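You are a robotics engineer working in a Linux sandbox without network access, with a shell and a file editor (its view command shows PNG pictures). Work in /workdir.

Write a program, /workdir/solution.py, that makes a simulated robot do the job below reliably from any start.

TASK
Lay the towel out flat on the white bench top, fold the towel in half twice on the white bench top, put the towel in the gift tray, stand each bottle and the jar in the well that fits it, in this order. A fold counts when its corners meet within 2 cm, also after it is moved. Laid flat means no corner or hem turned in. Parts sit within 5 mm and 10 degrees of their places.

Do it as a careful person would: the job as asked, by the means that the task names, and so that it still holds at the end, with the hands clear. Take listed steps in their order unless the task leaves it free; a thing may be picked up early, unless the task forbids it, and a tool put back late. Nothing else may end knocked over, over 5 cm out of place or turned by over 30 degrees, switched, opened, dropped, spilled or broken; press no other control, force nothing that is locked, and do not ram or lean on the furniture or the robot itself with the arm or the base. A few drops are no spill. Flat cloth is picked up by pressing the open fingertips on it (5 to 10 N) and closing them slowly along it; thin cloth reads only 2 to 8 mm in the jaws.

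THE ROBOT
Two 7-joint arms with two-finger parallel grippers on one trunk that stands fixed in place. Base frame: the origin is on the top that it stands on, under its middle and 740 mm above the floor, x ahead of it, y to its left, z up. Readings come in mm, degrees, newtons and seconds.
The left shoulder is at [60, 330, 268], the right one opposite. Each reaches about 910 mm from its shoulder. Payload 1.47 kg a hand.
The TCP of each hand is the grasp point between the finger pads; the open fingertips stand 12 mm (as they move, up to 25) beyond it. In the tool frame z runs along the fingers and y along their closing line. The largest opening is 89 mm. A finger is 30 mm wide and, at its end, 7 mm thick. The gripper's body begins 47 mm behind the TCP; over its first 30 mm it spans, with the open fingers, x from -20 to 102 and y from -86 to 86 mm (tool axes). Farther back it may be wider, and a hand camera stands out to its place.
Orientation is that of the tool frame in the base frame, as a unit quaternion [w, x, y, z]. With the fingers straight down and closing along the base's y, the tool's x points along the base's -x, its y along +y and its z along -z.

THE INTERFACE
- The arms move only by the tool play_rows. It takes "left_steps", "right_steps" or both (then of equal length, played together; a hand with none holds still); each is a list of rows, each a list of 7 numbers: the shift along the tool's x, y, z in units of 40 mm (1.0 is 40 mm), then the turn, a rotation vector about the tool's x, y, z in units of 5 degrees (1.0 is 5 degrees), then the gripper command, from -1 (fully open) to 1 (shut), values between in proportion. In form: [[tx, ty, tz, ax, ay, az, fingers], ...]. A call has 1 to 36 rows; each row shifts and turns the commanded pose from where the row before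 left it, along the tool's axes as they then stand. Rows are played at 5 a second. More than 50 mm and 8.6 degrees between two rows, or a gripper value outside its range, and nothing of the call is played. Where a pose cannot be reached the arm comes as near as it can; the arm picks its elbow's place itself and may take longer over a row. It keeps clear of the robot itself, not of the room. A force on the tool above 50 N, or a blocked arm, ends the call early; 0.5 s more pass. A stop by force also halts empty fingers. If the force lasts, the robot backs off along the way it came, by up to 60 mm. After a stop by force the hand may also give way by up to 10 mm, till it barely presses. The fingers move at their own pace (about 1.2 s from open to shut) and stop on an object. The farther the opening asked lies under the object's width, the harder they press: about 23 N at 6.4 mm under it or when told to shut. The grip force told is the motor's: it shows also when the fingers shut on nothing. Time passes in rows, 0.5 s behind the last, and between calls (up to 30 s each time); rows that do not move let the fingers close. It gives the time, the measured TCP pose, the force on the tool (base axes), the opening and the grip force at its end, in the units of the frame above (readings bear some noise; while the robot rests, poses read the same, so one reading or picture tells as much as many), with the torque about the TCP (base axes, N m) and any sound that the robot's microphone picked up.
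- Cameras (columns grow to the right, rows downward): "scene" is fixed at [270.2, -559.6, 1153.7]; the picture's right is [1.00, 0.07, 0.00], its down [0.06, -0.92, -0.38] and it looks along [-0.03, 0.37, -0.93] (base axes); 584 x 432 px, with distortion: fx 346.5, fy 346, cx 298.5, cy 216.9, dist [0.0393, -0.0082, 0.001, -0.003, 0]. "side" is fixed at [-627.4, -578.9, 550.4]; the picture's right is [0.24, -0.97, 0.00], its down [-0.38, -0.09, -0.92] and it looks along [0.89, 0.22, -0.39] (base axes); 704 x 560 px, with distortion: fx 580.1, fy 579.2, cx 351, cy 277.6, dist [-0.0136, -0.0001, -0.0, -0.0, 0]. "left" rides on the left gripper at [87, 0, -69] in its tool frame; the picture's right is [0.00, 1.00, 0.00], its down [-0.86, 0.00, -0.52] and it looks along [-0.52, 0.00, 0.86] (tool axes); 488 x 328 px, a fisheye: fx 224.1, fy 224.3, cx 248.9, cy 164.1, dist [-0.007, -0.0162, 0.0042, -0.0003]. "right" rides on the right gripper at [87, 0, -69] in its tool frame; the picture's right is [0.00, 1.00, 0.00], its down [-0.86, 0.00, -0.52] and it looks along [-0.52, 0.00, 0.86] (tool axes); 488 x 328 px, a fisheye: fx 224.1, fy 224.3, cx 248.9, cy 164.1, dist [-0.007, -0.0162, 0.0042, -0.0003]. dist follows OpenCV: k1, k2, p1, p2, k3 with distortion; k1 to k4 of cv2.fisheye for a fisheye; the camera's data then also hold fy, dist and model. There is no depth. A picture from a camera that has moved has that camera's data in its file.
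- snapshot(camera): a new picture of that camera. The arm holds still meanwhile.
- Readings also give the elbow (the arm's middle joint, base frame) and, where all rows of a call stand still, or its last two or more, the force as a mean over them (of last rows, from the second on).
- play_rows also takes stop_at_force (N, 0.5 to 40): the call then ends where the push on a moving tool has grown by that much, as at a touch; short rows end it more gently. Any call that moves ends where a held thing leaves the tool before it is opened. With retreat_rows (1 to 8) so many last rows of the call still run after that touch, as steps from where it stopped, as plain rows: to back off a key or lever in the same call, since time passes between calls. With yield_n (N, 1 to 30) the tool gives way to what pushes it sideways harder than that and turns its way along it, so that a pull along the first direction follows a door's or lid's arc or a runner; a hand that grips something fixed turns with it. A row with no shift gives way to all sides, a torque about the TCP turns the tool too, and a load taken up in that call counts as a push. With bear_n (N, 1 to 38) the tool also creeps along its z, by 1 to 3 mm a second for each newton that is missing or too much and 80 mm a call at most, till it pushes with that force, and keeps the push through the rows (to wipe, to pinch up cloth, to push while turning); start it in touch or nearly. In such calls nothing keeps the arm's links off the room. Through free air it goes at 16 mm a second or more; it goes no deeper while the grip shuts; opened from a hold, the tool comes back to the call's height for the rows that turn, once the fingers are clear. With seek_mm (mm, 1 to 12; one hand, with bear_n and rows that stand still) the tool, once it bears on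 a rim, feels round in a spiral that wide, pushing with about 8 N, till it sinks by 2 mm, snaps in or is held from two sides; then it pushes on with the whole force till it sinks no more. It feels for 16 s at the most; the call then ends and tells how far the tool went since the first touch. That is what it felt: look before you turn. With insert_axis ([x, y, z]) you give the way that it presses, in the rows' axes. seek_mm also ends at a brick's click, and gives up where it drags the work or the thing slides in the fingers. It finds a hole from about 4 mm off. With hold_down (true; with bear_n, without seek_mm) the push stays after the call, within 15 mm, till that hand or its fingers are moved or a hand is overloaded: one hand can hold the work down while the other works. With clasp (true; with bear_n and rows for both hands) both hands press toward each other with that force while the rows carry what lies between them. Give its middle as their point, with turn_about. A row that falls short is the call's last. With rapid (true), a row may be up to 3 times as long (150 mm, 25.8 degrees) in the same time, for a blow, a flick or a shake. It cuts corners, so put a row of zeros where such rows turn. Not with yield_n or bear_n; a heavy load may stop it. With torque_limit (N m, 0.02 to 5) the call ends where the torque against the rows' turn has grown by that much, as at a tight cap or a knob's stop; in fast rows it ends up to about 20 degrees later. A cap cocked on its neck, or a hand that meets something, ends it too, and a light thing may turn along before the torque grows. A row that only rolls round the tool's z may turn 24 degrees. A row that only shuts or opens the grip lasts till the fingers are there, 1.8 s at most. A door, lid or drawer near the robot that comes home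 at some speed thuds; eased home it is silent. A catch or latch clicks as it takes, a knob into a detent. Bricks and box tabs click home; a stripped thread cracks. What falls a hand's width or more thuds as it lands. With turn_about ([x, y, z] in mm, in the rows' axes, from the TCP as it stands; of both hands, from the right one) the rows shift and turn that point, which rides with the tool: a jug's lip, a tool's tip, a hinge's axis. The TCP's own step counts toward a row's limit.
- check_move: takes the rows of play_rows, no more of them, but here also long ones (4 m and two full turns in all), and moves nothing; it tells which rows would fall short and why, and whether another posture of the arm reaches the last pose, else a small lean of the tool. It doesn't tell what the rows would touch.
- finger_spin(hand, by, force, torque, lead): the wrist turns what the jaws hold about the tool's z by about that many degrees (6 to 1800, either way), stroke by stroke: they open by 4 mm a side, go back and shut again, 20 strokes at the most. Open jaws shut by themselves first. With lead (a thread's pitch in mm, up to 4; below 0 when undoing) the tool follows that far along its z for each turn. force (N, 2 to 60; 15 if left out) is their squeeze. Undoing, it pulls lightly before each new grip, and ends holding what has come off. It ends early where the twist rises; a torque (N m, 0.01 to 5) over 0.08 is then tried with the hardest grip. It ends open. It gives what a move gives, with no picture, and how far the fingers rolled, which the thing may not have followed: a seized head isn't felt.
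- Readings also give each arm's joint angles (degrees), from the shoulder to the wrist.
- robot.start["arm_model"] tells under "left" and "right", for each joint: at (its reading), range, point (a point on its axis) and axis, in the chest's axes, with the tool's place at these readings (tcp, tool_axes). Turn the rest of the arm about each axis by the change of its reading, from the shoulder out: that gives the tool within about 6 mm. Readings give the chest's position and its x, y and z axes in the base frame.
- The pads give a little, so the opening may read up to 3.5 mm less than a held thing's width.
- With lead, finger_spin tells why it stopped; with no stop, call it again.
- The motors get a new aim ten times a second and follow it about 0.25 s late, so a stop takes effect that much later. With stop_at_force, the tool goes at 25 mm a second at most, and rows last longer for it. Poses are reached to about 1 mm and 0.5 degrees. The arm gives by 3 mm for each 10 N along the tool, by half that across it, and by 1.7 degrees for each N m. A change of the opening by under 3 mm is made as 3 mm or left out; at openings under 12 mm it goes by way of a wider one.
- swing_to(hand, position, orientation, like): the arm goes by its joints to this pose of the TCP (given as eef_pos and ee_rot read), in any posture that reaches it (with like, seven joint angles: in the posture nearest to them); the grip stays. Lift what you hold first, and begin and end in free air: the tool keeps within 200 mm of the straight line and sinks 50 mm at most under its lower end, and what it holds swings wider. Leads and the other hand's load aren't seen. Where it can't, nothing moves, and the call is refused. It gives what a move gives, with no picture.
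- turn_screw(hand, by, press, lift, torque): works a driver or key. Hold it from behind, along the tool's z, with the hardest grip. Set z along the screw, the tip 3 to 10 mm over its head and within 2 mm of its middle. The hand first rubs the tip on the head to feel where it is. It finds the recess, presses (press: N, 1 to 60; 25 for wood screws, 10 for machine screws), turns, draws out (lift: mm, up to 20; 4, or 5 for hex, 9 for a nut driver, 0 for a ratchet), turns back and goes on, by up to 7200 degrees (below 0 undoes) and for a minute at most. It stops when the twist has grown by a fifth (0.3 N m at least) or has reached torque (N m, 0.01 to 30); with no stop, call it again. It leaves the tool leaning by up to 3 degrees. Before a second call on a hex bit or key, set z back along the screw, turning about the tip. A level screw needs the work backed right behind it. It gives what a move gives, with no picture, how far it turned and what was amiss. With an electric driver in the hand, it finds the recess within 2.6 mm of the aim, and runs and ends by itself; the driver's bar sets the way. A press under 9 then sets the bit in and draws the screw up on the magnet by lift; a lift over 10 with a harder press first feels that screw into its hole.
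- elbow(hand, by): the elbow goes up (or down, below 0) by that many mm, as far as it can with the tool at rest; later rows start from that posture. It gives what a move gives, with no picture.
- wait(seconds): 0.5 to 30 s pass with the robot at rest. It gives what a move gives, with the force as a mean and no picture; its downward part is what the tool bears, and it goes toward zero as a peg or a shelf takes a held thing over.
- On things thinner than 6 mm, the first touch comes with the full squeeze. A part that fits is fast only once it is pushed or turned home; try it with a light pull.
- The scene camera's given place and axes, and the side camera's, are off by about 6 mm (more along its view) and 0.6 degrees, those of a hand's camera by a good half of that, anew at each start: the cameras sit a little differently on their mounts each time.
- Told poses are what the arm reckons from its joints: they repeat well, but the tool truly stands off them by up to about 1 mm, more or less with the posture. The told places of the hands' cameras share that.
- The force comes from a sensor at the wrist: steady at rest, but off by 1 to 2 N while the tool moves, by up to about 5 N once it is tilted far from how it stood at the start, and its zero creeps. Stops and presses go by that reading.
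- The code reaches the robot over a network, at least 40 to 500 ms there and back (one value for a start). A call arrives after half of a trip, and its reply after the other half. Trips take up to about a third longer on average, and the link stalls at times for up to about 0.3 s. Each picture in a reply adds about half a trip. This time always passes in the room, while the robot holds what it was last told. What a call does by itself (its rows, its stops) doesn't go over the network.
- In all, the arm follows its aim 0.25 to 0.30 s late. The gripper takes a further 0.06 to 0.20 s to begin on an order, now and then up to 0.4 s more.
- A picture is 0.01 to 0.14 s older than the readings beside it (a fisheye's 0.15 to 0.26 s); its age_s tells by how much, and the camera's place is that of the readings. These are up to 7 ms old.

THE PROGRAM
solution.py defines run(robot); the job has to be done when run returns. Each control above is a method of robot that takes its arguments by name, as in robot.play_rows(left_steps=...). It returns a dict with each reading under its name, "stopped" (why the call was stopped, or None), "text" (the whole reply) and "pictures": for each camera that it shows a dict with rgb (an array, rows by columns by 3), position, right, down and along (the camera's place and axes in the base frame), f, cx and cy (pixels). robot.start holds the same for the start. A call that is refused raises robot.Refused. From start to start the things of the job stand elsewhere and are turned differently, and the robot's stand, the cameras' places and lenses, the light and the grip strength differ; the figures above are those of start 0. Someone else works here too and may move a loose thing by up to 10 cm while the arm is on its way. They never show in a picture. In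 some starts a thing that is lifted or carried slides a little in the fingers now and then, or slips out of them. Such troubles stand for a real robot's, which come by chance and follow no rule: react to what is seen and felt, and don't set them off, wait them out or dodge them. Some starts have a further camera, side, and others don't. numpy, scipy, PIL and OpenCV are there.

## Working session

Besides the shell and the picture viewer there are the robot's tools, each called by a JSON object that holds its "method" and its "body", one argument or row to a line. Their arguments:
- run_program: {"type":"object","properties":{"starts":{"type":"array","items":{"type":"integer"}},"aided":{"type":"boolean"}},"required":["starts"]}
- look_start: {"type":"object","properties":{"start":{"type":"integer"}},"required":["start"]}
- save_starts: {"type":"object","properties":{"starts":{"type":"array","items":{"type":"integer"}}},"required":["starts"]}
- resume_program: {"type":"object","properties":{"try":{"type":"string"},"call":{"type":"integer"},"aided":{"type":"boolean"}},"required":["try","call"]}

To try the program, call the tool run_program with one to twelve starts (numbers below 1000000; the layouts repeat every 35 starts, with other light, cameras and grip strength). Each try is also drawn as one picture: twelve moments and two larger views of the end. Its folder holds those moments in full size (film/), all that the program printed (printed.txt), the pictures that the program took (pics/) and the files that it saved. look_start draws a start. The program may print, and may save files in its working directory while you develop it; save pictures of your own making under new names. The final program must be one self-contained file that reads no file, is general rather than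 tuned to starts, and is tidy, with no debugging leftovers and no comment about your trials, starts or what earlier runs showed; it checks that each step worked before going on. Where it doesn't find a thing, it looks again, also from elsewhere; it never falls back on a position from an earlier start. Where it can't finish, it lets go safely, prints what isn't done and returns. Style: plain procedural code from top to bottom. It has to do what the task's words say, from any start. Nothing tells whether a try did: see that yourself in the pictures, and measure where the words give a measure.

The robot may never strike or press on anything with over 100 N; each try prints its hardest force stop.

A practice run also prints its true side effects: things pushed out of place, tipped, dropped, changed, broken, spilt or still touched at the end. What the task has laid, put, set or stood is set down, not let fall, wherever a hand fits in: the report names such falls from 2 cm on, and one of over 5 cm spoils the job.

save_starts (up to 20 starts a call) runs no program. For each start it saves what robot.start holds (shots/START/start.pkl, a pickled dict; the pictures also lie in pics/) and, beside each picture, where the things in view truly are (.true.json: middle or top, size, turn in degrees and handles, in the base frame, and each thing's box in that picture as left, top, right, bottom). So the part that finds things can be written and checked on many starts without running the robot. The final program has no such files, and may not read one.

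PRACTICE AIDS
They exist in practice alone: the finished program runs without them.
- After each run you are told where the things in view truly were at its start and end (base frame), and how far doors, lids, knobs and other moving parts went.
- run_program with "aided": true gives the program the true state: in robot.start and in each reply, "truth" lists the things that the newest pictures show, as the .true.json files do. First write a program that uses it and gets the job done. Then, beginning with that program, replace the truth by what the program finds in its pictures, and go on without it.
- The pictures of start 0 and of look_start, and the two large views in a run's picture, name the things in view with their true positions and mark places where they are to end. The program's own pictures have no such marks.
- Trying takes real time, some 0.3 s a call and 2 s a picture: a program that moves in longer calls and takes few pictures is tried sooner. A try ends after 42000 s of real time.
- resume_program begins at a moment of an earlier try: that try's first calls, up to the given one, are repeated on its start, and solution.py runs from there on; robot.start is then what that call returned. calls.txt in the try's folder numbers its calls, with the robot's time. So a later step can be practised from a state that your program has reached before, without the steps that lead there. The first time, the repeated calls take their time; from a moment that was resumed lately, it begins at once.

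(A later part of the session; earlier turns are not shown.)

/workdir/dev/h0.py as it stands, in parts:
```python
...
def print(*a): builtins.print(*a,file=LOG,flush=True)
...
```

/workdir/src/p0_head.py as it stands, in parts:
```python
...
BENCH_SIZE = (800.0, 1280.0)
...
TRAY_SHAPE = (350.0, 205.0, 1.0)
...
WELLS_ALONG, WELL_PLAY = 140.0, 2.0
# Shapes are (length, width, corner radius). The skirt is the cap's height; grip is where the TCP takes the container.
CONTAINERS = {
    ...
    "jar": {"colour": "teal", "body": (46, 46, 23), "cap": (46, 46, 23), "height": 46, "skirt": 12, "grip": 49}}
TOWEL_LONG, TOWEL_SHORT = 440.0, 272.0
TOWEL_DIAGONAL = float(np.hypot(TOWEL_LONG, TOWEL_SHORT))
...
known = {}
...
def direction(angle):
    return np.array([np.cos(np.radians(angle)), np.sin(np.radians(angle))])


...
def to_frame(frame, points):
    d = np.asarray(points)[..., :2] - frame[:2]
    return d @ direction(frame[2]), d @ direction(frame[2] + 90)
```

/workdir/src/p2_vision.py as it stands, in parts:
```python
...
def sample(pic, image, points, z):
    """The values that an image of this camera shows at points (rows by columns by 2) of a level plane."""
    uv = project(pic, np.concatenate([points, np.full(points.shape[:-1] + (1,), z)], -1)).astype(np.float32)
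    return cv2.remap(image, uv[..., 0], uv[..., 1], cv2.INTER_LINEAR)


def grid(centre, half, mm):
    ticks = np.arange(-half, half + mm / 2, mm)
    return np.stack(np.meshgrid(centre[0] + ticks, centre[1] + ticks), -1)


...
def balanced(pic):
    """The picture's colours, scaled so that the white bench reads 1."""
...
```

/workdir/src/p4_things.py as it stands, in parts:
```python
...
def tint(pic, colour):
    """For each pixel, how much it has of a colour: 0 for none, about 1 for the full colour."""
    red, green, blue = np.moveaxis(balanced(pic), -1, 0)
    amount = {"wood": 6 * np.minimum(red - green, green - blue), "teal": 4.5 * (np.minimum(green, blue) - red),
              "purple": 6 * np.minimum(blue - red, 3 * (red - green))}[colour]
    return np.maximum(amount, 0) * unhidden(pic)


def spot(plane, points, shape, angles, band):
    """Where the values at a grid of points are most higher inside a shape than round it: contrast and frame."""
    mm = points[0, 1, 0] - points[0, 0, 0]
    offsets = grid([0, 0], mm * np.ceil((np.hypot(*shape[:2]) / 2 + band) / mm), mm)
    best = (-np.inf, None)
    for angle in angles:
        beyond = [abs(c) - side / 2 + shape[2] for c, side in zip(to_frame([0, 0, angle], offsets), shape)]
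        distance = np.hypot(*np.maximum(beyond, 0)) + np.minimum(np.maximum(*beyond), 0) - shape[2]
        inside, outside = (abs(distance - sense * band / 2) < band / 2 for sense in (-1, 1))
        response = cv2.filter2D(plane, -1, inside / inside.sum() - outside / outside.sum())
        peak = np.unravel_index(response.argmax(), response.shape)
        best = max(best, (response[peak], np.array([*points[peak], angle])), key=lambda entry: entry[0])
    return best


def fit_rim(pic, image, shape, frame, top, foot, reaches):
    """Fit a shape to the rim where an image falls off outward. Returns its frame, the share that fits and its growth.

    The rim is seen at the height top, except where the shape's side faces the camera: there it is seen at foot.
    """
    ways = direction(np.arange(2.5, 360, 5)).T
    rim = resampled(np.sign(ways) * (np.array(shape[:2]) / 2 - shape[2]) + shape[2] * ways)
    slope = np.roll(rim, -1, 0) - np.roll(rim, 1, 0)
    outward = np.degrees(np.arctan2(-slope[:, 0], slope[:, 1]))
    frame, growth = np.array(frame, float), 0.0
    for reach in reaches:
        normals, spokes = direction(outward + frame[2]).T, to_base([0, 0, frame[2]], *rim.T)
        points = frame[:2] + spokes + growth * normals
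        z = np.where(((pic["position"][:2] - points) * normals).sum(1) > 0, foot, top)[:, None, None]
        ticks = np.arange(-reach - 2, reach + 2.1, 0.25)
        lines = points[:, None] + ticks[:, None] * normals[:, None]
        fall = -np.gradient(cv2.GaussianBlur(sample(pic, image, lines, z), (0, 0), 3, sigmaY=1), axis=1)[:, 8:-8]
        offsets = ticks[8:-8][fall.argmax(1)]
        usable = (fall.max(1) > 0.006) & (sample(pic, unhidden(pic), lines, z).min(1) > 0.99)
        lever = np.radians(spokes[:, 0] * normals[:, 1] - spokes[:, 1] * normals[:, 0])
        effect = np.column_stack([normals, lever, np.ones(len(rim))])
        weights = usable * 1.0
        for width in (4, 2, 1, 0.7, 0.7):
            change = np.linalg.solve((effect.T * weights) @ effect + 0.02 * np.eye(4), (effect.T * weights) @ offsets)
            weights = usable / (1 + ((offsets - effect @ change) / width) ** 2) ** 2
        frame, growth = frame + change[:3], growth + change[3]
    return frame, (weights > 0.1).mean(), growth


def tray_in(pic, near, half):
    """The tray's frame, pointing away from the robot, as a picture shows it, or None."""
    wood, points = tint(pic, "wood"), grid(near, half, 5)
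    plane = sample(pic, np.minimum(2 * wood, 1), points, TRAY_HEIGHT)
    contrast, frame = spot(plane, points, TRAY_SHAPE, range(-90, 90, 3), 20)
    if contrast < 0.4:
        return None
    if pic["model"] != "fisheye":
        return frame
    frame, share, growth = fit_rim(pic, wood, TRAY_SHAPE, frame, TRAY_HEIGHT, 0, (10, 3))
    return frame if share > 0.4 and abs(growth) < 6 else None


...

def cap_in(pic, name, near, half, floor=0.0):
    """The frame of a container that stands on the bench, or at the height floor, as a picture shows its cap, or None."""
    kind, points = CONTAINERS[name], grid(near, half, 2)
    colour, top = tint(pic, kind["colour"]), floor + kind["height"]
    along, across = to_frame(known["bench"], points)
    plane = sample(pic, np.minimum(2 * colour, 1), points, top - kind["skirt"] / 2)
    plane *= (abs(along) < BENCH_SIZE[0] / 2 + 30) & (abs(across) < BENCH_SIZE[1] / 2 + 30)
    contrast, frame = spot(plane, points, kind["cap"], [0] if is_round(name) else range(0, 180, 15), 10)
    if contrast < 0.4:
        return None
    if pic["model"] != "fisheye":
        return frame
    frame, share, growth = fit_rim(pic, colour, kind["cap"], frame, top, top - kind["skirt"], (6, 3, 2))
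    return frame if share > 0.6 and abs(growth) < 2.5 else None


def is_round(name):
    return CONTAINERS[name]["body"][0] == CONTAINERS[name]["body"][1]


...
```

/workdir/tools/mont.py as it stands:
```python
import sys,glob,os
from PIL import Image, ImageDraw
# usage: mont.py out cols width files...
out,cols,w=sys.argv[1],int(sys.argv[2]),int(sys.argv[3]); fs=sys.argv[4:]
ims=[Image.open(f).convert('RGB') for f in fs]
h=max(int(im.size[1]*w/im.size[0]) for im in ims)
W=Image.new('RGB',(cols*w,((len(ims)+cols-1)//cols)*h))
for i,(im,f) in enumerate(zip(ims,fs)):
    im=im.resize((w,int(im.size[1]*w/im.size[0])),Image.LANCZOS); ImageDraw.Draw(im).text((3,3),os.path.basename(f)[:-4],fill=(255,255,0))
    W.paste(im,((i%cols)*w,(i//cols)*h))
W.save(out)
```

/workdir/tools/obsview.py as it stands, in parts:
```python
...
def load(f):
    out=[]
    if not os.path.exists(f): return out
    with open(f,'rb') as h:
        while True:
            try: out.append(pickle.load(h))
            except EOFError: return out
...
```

View /workdir/view/a.png

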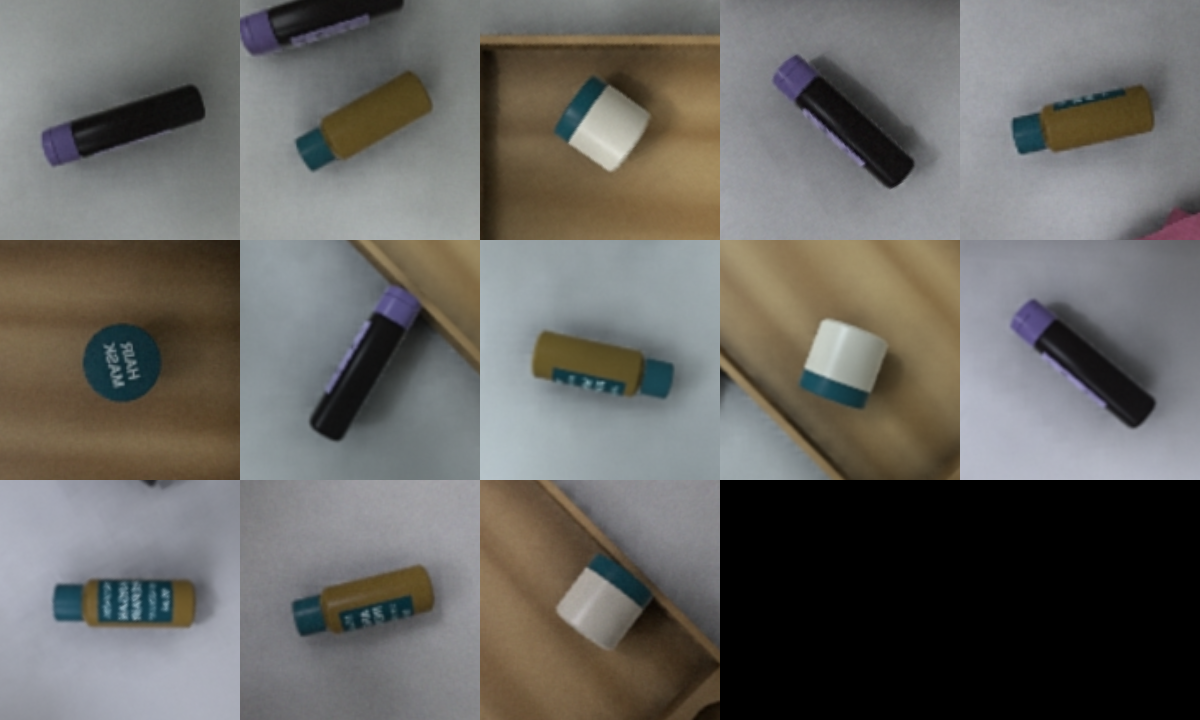

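```bash
cd /workdir && grep -v "'name'" runs/080_start69/log.txt | sed -n 4,10p | cut -c1-200; ls runs/080_start69/pics | grep png | tr '\n' ' '; python3 tools/mont.py view/a.png 2 488 runs/080_start69/pics/03[0-5]_right.png
```

```text
[c19 30s] tray [537.9, -311.3, 45.1] ([537.0, -311.0, 13.0], -45.0, 0)
[c22 35s] look jar [380.4, -573.5, 0.0] ([381.0, -573.0, 23.0], -168.0, 0)
[c25 38s] look conditioner bottle [622.3, -504.7, 0.0] ([623.0, -504.0, 44.0], 139.0, 0)
[c28 41s] look shampoo bottle [736.8, -365.6, -9.2] ([737.0, -365.0, 51.0], -10.0, 0)
[c30 42s] look shampoo bottle [736.5, -365.6, -8.7] ([737.0, -365.0, 51.0], -10.0, 0)
[c35 48s] take shampoo bottle None r [737, -366, 189, -9] gap 88.8/0N F[0, 0, 0]
[c37 50s] look conditioner bottle [622.5, -504.7, -0.0] ([623.0, -504.0, 44.0], 139.0, 0)
000_left.png 000_right.png 000_scene.png 000_side.png 001_scene.png 004_right.png 007_right.png 009_right.png 011_right.png 014_right.png 016_right.png 019_right.png 021_right.png 023_right.png 024_scene.png 026_right.png 027_scene.png 029_right.png 030_scene.png 032_right.png 034_right.png 039_right.png 042_right.png 047_right.png 060_scene.png 062_right.png 065_right.png 067_right.png 072_right.png 085_scene.png 087_right.png 089_right.png 
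```

View /workdir/view/a.png

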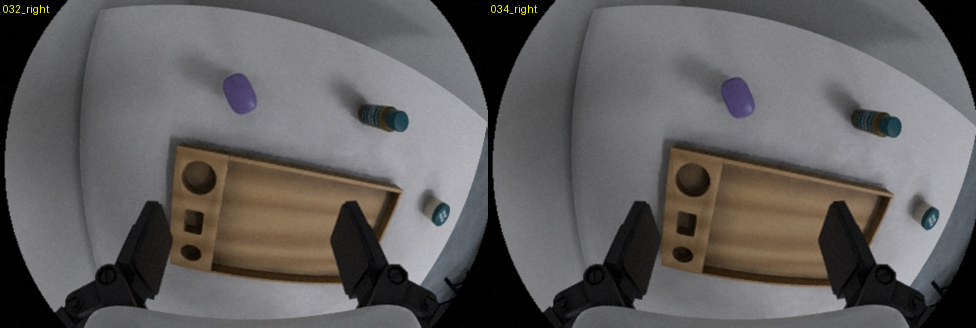

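```bash
cd /workdir && python3 tools/mont.py view/a.png 2 488 runs/080_start69/pics/039_right.png runs/080_start69/pics/060_scene.png; cat runs/080_start69/pics/039_right.json | head -30 | tr -d '\n'; sed -n '/^3[0-9] /p' runs/080_start69/joints.txt
```

```text
{"position": [823.1, -378.6, 220.8], "right": [-0.1522, -0.9884, 0.0056], "down": [-0.8455, 0.1332, 0.517], "along": [-0.5117, 0.074, -0.8559], "f": 224.1, "cx": 248.9, "cy": 164.1, "fy": 224.3, "dist": [-0.007, -0.0162, 0.0042, -0.0003], "model": "fisheye", "age_s": 0.188}31 play_ 45s real 86 ('l', [268, 233, 379], [10, -47, 7, 129, 6, 97, -58]) ('r', [736, -364, 193], [-2, 46, -1, 54, 1, 78, 5])
33 play_ 46s real 88 ('l', [268, 233, 379], [10, -47, 7, 129, 6, 97, -58]) ('r', [738, -365, 154], [-2, 47, -1, 59, 0, 72, 5])
35 play_ 48s real 91 ('l', [268, 233, 379], [10, -47, 7, 129, 6, 97, -58]) ('r', [737, -365, 189], [-2, 47, -1, 53, 0, 78, 5])
36 play_ 50s real 94 ('l', [268, 232, 380], [10, -47, 7, 129, 5, 97, -58]) ('r', [560, -484, 199], [-9, 2, -7, 123, 0, 38, 0])
38 play_ 52s real 99 ('l', [267, 233, 380], [10, -47, 7, 129, 5, 97, -58]) ('r', [623, -504, 176], [-11, 25, -6, 91, 3, 63, -4])
```

View /workdir/view/a.png

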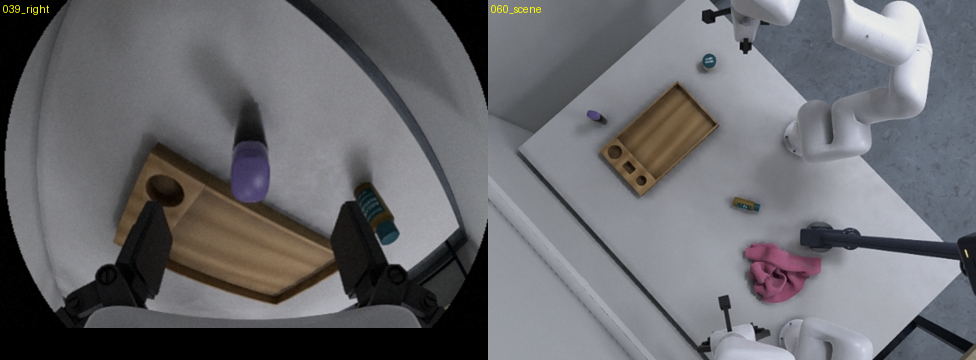

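```bash
cd /workdir && ls shots/*/pics/000_side.png | tr '\n' ' ' ; python3 tools/mont.py view/a.png 2 640 start0/pics/000_side.png shots/21/pics/000_scene.png $(ls shots/{9,34,21,26}/pics/000_side.png 2>/dev/null | head -2)
```

```text
shots/0/pics/000_side.png shots/1/pics/000_side.png shots/10/pics/000_side.png shots/11/pics/000_side.png shots/12/pics/000_side.png shots/13/pics/000_side.png shots/14/pics/000_side.png shots/15/pics/000_side.png shots/16/pics/000_side.png shots/17/pics/000_side.png shots/18/pics/000_side.png shots/19/pics/000_side.png shots/2/pics/000_side.png shots/20/pics/000_side.png shots/21/pics/000_side.png shots/22/pics/000_side.png shots/23/pics/000_side.png shots/24/pics/000_side.png shots/25/pics/000_side.png shots/26/pics/000_side.png shots/27/pics/000_side.png shots/28/pics/000_side.png shots/29/pics/000_side.png shots/3/pics/000_side.png shots/30/pics/000_side.png shots/31/pics/000_side.png shots/32/pics/000_side.png shots/33/pics/000_side.png shots/34/pics/000_side.png shots/4/pics/000_side.png shots/5/pics/000_side.png shots/6/pics/000_side.png shots/7/pics/000_side.png shots/8/pics/000_side.png shots/9/pics/000_side.png 
```

View /workdir/view/a.png

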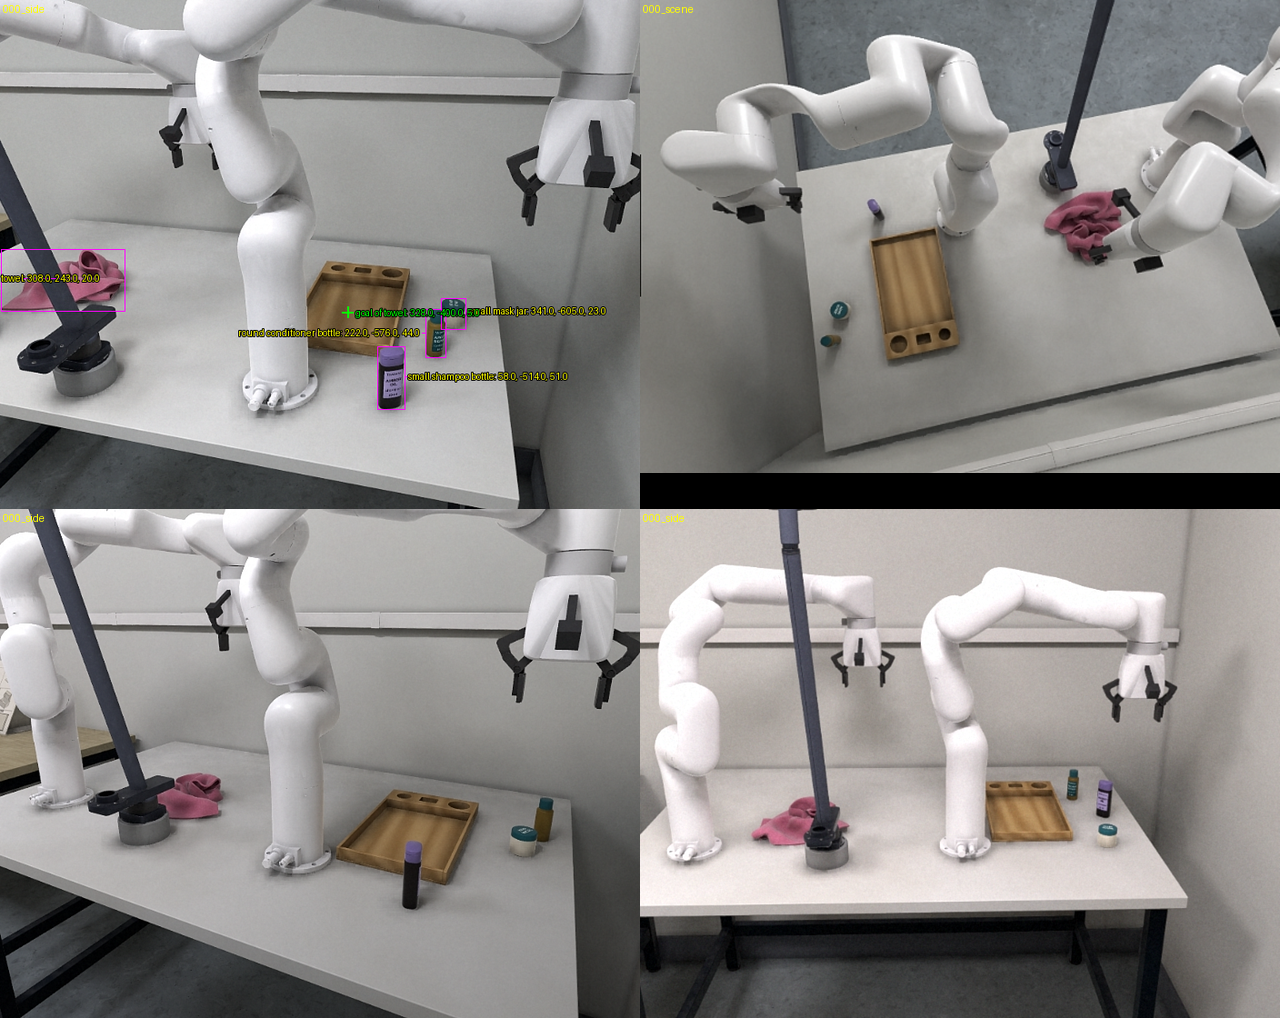

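```bash
cd /workdir
cp -r src dev/src_077 && python3 - <<'E'
s=open('src/p4_things.py').read()
old=s[s.index('def spot('):s.index('def fit_rim')]
new='''def contrast(plane, mm, shape, frame, band):
    """For each point of a plane, how much higher the values are just inside a shape round it than just outside."""
    offsets = grid([0, 0], mm * np.ceil((np.hypot(*shape[:2]) / 2 + np.hypot(*frame[:2]) + band) / mm), mm)
    beyond = [abs(c) - side / 2 + shape[2] for c, side in zip(to_frame(frame, offsets), shape)]
    distance = np.hypot(*np.maximum(beyond, 0)) + np.minimum(np.maximum(*beyond), 0) - shape[2]
    inside, outside = (abs(distance - sense * band / 2) < band / 2 for sense in (-1, 1))
    return cv2.filter2D(plane, -1, inside / inside.sum() - outside / outside.sum())


def spot(plane, points, shape, angles, band):
    """Where a shape stands out most among the values at a grid of points: its contrast and its frame."""
    responses = np.array([contrast(plane, points[0, 1, 0] - points[0, 0, 0], shape, [0, 0, angle], band) for angle in angles])
    turn, *peak = np.unravel_index(responses.argmax(), responses.shape)
    return responses.max(), np.array([*points[tuple(peak)], angles[turn]])


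'''
s=s.replace(old,new)
s=s.replace('''    contrast, frame = spot(plane, points, TRAY_SHAPE, range(-90, 90, 3), 20)
    if contrast < 0.4:''','''    clarity, frame = spot(plane, points, TRAY_SHAPE, range(-90, 90, 3), 20)
    if clarity < 0.4:''')
old=s[s.index('def cap_in('):s.index('def is_round')]
new='''def cap_colour(pic, name, points, z):
    """How much a picture has of a container's cap's colour at points of a level plane over the bench (0 to 1)."""
    along, across = to_frame(known["bench"], points)
    over_bench = (abs(along) < BENCH_SIZE[0] / 2 + 30) & (abs(across) < BENCH_SIZE[1] / 2 + 30)
    return sample(pic, np.minimum(2 * tint(pic, CONTAINERS[name]["colour"]), 1), points, z) * over_bench


def cap_in(pic, name, near, half, floor=0.0, rough=False):
    """The frame of a container that stands on the bench, or at the height floor, as a picture shows its cap, or None."""
    kind, points = CONTAINERS[name], grid(near, half, 2)
    top, foot = floor + kind["height"], floor + kind["height"] - kind["skirt"]
    angles = [0] if is_round(name) else range(0, 180, 15)
    clarity, frame = spot(cap_colour(pic, name, points, (top + foot) / 2), points, kind["cap"], angles, 10)
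    if clarity < 0.4 or rough:
        return frame if clarity >= 0.4 else None
    frame, share, growth = fit_rim(pic, tint(pic, kind["colour"]), kind["cap"], frame, top, foot, (6, 3, 2))
    return frame if share > 0.6 and abs(growth) < 2.5 else None


def lying_in(pic, name, near, half, floor=0.0):
    """The frame, pointing to the cap, and the width of a container that a picture shows lying on its side, or None."""
    kind, mm = CONTAINERS[name], 2.0 if half < 250 else 4.0
    points, z = grid(near, half, mm), floor + kind["body"][1] / 2
    caps, bodies = cap_colour(pic, name, points, z), sample(pic, balanced(pic) @ np.float32(kind["shade"]), points, z)
    length, best = kind["height"] - kind["skirt"], (0.25, None)
    for side, angle in itertools.product((0,) if is_round(name) else (0, 1), range(0, 360, 10)):
        cap = contrast(caps, mm, (kind["skirt"], kind["cap"][side], 1), [*length / 2 * direction(angle), angle], 6)
        body = contrast(bodies, mm, (length, kind["body"][side], 1), [*-kind["skirt"] / 2 * direction(angle), angle], 6)
        response = np.sqrt(np.maximum(cap, 0) * np.maximum(body, 0))
        if response.max() > best[0]:
            best = response.max(), (np.array([*points.reshape(-1, 2)[response.argmax()], angle]), kind["body"][side])
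    known['dbg']=best[0]
    return best[1]


'''
s=s.replace(old,new)
open('src/p4_things.py','w').write(s)
s=open('src/p0_head.py').read()
old=s[s.index('# Shapes are'):s.index('TOWEL_LONG,')]
new='''# Shapes are (length, width, corner radius). The skirt is the cap's height and colour its colour; shade weighs red,
# green and blue so that the body stands out; grip is the height at which the TCP takes the container.
CONTAINERS = {
    "shampoo bottle": {"body": (38, 26, 3), "cap": (36, 24, 9), "height": 102, "skirt": 18, "grip": 74,
                       "colour": "purple", "shade": (-1, 0, 0)},
    "conditioner bottle": {"body": (32, 32, 16), "cap": (24, 24, 12), "height": 88, "skirt": 16, "grip": 56,
                           "colour": "teal", "shade": (0.4, 0, -1.4)},
    "jar": {"body": (46, 46, 23), "cap": (46, 46, 23), "height": 46, "skirt": 12, "grip": 49,
            "colour": "teal", "shade": (0, 1, 0)}}
'''
open('src/p0_head.py','w').write(s.replace(old,new))
E
cat > /tmp/lt.py <<'E'
import sys,time
sys.path.insert(0,'/workdir/tools')
from obsview import load
import glob
exec(''.join(open(f).read() for f in sorted(glob.glob('/workdir/src/p*.py'))))
TN={"shampoo bottle":'small shampoo bottle',"conditioner bottle":'round conditioner bottle',"jar":'small mask jar'}
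for d in sys.argv[1:]:
  K=eval(open(d+'/known.txt').read()); known.update(tray=np.array(K['tray']),bench=np.array(K['bench']))
  for k,o in enumerate(load(d+'/obs.pkl')):
    if o['tag']!='fall': continue
    pic=o['cam']; h=pic['position'][2]; out=[]
    for name in CONTAINERS:
        t=[t for t in o['all'] if t['name']==TN[name]]
        t=t[0] if t else None
        near,half=(known['bench'][:2],700) if h>600 else (pic['position'][:2],330 if h>300 else 200)
        t0=time.time(); r=lying_in(pic,name,near,half); t0=time.time()-t0
        st=cap_in(pic,name,near,half,rough=h>600)
        err=lambda f: -1 if f is None or t is None else np.linalg.norm(f[:2]-t['centre'][:2])
        out.append('%s %s d%3.0f | ly %.2f e%4.0f %s st e%4.0f'%(name[:3],'?' if t is None else 'LY' if t['tilt']>45 else 'up',err(np.array(near)),known['dbg'],err(r and r[0]),'%3d/%d'%(r[0][2],r[1]) if r else '      ',err(st)))
    print(d[-2:],k,'%4.0f'%h,*out,'%.1f'%t0,sep='  ')
E
python3 /tmp/lt.py runs/080_*
```

```text
36  0  1201  sha LY d 92 | ly 0.38 e  10 160/26 st e  39  con up d548 | ly 0.28 e  33  40/32 st e   4  jar up d537 | ly 0.25 e  -1        st e   7  0.6
36  1   434  sha LY d  2 | ly 0.45 e   2 160/26 st e  -1  con up d495 | ly 0.25 e  -1        st e  -1  jar up d446 | ly 0.25 e  -1        st e  -1  0.2
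36  2   264  sha LY d  3 | ly 0.45 e   2 160/26 st e  -1  con up d495 | ly 0.25 e  -1        st e  -1  jar up d445 | ly 0.25 e  -1        st e  -1  0.2
36  3  1201  sha LY d 92 | ly 0.36 e   7 160/26 st e  39  con LY d 33 | ly 0.46 e   8 150/32 st e  33  jar up d537 | ly 0.25 e  -1        st e   7  0.5
36  4   435  sha LY d 72 | ly 0.41 e   4 160/26 st e  -1  con LY d  4 | ly 0.51 e   1 150/32 st e  -1  jar up d520 | ly 0.25 e  -1        st e  -1  0.1
36  5   265  sha LY d 71 | ly 0.41 e   6 160/26 st e  -1  con LY d  4 | ly 0.55 e   2 150/32 st e  -1  jar up d519 | ly 0.25 e  -1        st e  -1  0.2
36  6  1201  sha LY d 92 | ly 0.36 e  10 160/26 st e  39  con LY d 33 | ly 0.46 e   8 150/32 st e  33  jar LY d401 | ly 0.45 e   3 220/46 st e  -1  0.5
36  7   434  sha LY d330 | ly 0.25 e  -1        st e  -1  con LY d399 | ly 0.25 e 417   0/32 st e  -1  jar LY d  3 | ly 0.58 e   4 220/46 st e  -1  0.1
36  8   265  sha LY d330 | ly 0.25 e  -1        st e  -1  con LY d400 | ly 0.28 e 428  40/32 st e  -1  jar LY d  2 | ly 0.66 e   2 210/46 st e  -1  0.2
43  0  1084  sha LY d157 | ly 0.45 e   8 220/26 st e  40  con up d510 | ly 0.25 e  15 210/32 st e  12  jar up d527 | ly 0.25 e  -1        st e  13  0.5
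43  1   435  sha LY d  6 | ly 0.44 e   0 220/26 st e  -1  con up d361 | ly 0.25 e  -1        st e  -1  jar up d392 | ly 0.25 e  -1        st e  -1  0.1
43  2   265  sha LY d  4 | ly 0.43 e   2 220/26 st e  -1  con up d361 | ly 0.25 e  -1        st e  -1  jar up d392 | ly 0.25 e  -1        st e  -1  0.2
43  3  1084  sha LY d157 | ly 0.45 e   8 220/26 st e  44  con LY d 57 | ly 0.46 e  11 170/32 st e  17  jar up d527 | ly 0.25 e  -1        st e  13  0.5
43  4   432  sha LY d136 | ly 0.36 e   7 220/26 st e  -1  con LY d  4 | ly 0.54 e   1 170/32 st e  -1  jar up d523 | ly 0.25 e  -1        st e  -1  0.1
43  5   264  sha LY d134 | ly 0.38 e  17 220/26 st e  -1  con LY d  6 | ly 0.56 e   1 170/32 st e  -1  jar up d521 | ly 0.25 e  -1        st e  -1  0.2
43  6  1084  sha LY d157 | ly 0.45 e   8 220/26 st e  42  con LY d 57 | ly 0.47 e  11 170/32 st e  17  jar up d349 | ly 0.25 e  -1        st e  13  0.5
43  7   431  sha LY d231 | ly 0.41 e   7 220/38 st e  -1  con LY d357 | ly 0.25 e  -1        st e  -1  jar up d  4 | ly 0.25 e  -1        st e   1  0.1
43  8   265  sha LY d231 | ly 0.25 e  -1        st e  -1  con LY d357 | ly 0.25 e  -1        st e  -1  jar up d  4 | ly 0.25 e  -1        st e   1  0.2
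44  0  1112  sha LY d211 | ly 0.33 e  13 290/26 st e  18  con up d578 | ly 0.34 e   9 320/32 st e  60  jar up d548 | ly 0.25 e  -1        st e  13  0.5
44  1   428  sha LY d  0 | ly 0.40 e   3 300/26 st e  24  con up d367 | ly 0.25 e  -1        st e  -1  jar up d356 | ly 0.25 e  -1        st e  -1  0.1
44  2   259  sha LY d  1 | ly 0.45 e   2 300/26 st e  -1  con up d367 | ly 0.25 e  -1        st e  -1  jar up d355 | ly 0.25 e  -1        st e  -1  0.2
44  3  1112  sha LY d211 | ly 0.33 e  13 290/26 st e  18  con LY d105 | ly 0.42 e  16  10/32 st e  30  jar up d548 | ly 0.25 e  -1        st e  13  0.4
44  4   429  sha LY d155 | ly 0.41 e   3 300/26 st e  -1  con LY d  1 | ly 0.49 e   2  10/32 st e  -1  jar up d511 | ly 0.25 e  -1        st e  -1  0.1
44  5   259  sha LY d153 | ly 0.37 e  11 300/26 st e  -1  con LY d  3 | ly 0.52 e   3  10/32 st e  -1  jar up d509 | ly 0.25 e  -1        st e  -1  0.2
44  6  1112  sha LY d211 | ly 0.33 e  13 290/26 st e  18  con LY d105 | ly 0.41 e  16  10/32 st e  30  jar LY d326 | ly 0.41 e   6 100/46 st e  -1  0.5
44  7   429  sha LY d133 | ly 0.46 e   7 300/26 st e  -1  con LY d246 | ly 0.48 e   8  10/32 st e  -1  jar LY d  3 | ly 0.54 e   4 110/46 st e  -1  0.1
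44  8   259  sha LY d131 | ly 0.45 e   9 300/26 st e  -1  con LY d243 | ly 0.25 e  -1        st e  -1  jar LY d  1 | ly 0.56 e   1 110/46 st e  -1  0.2
48  0  1087  sha LY d160 | ly 0.34 e   8 220/26 st e  52  con up d548 | ly 0.32 e   4 310/32 st e   7  jar up d547 | ly 0.25 e  -1        st e   9  0.4
48  1   427  sha LY d  2 | ly 0.40 e   1 220/26 st e  26  con up d407 | ly 0.25 e  -1        st e  -1  jar up d395 | ly 0.25 e  -1        st e  -1  0.1
48  2   259  sha LY d  4 | ly 0.42 e   1 220/26 st e  -1  con up d407 | ly 0.25 e  -1        st e  -1  jar up d395 | ly 0.25 e  -1        st e  -1  0.2
48  3  1087  sha LY d160 | ly 0.35 e   8 220/26 st e  53  con LY d 51 | ly 0.43 e  10 180/32 st e  53  jar up d547 | ly 0.25 e  -1        st e   9  0.5
48  4   426  sha LY d116 | ly 0.35 e   3 220/26 st e  -1  con LY d  4 | ly 0.46 e   2 180/32 st e  -1  jar up d511 | ly 0.25 e  -1        st e  -1  0.1
48  5   258  sha LY d117 | ly 0.37 e  12 220/26 st e  -1  con LY d  3 | ly 0.52 e   1 180/32 st e  -1  jar up d512 | ly 0.25 e  -1        st e  -1  0.2
69  0  1551  sha up d553 | ly 0.25 e  -1        st e  10  con LY d 12 | ly 0.42 e  10 170/32 st e  42  jar up d494 | ly 0.25 e  -1        st e  10  0.5
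69  1   425  sha up d566 | ly 0.25 e  -1        st e  -1  con LY d  4 | ly 0.47 e   2 170/32 st e  -1  jar up d496 | ly 0.25 e  -1        st e  -1  0.1
69  2   257  sha up d565 | ly 0.25 e  -1        st e  -1  con LY d  3 | ly 0.50 e   2 170/32 st e  -1  jar up d495 | ly 0.25 e  -1        st e  -1  0.3
69  3  1551  sha up d553 | ly 0.25 e  -1        st e  10  con LY d 12 | ly 0.44 e   8 180/32 st e  42  jar LY d428 | ly 0.42 e  14 300/46 st e  -1  0.5
69  4   425  sha up d139 | ly 0.25 e  -1        st e   1  con LY d436 | ly 0.25 e  -1        st e  -1  jar LY d  4 | ly 0.55 e   1 310/46 st e  -1  0.1
69  5   256  sha up d140 | ly 0.25 e  -1        st e  -1  con LY d435 | ly 0.25 e  -1        st e  -1  jar LY d  4 | ly 0.54 e   1 310/46 st e  -1  0.2
```

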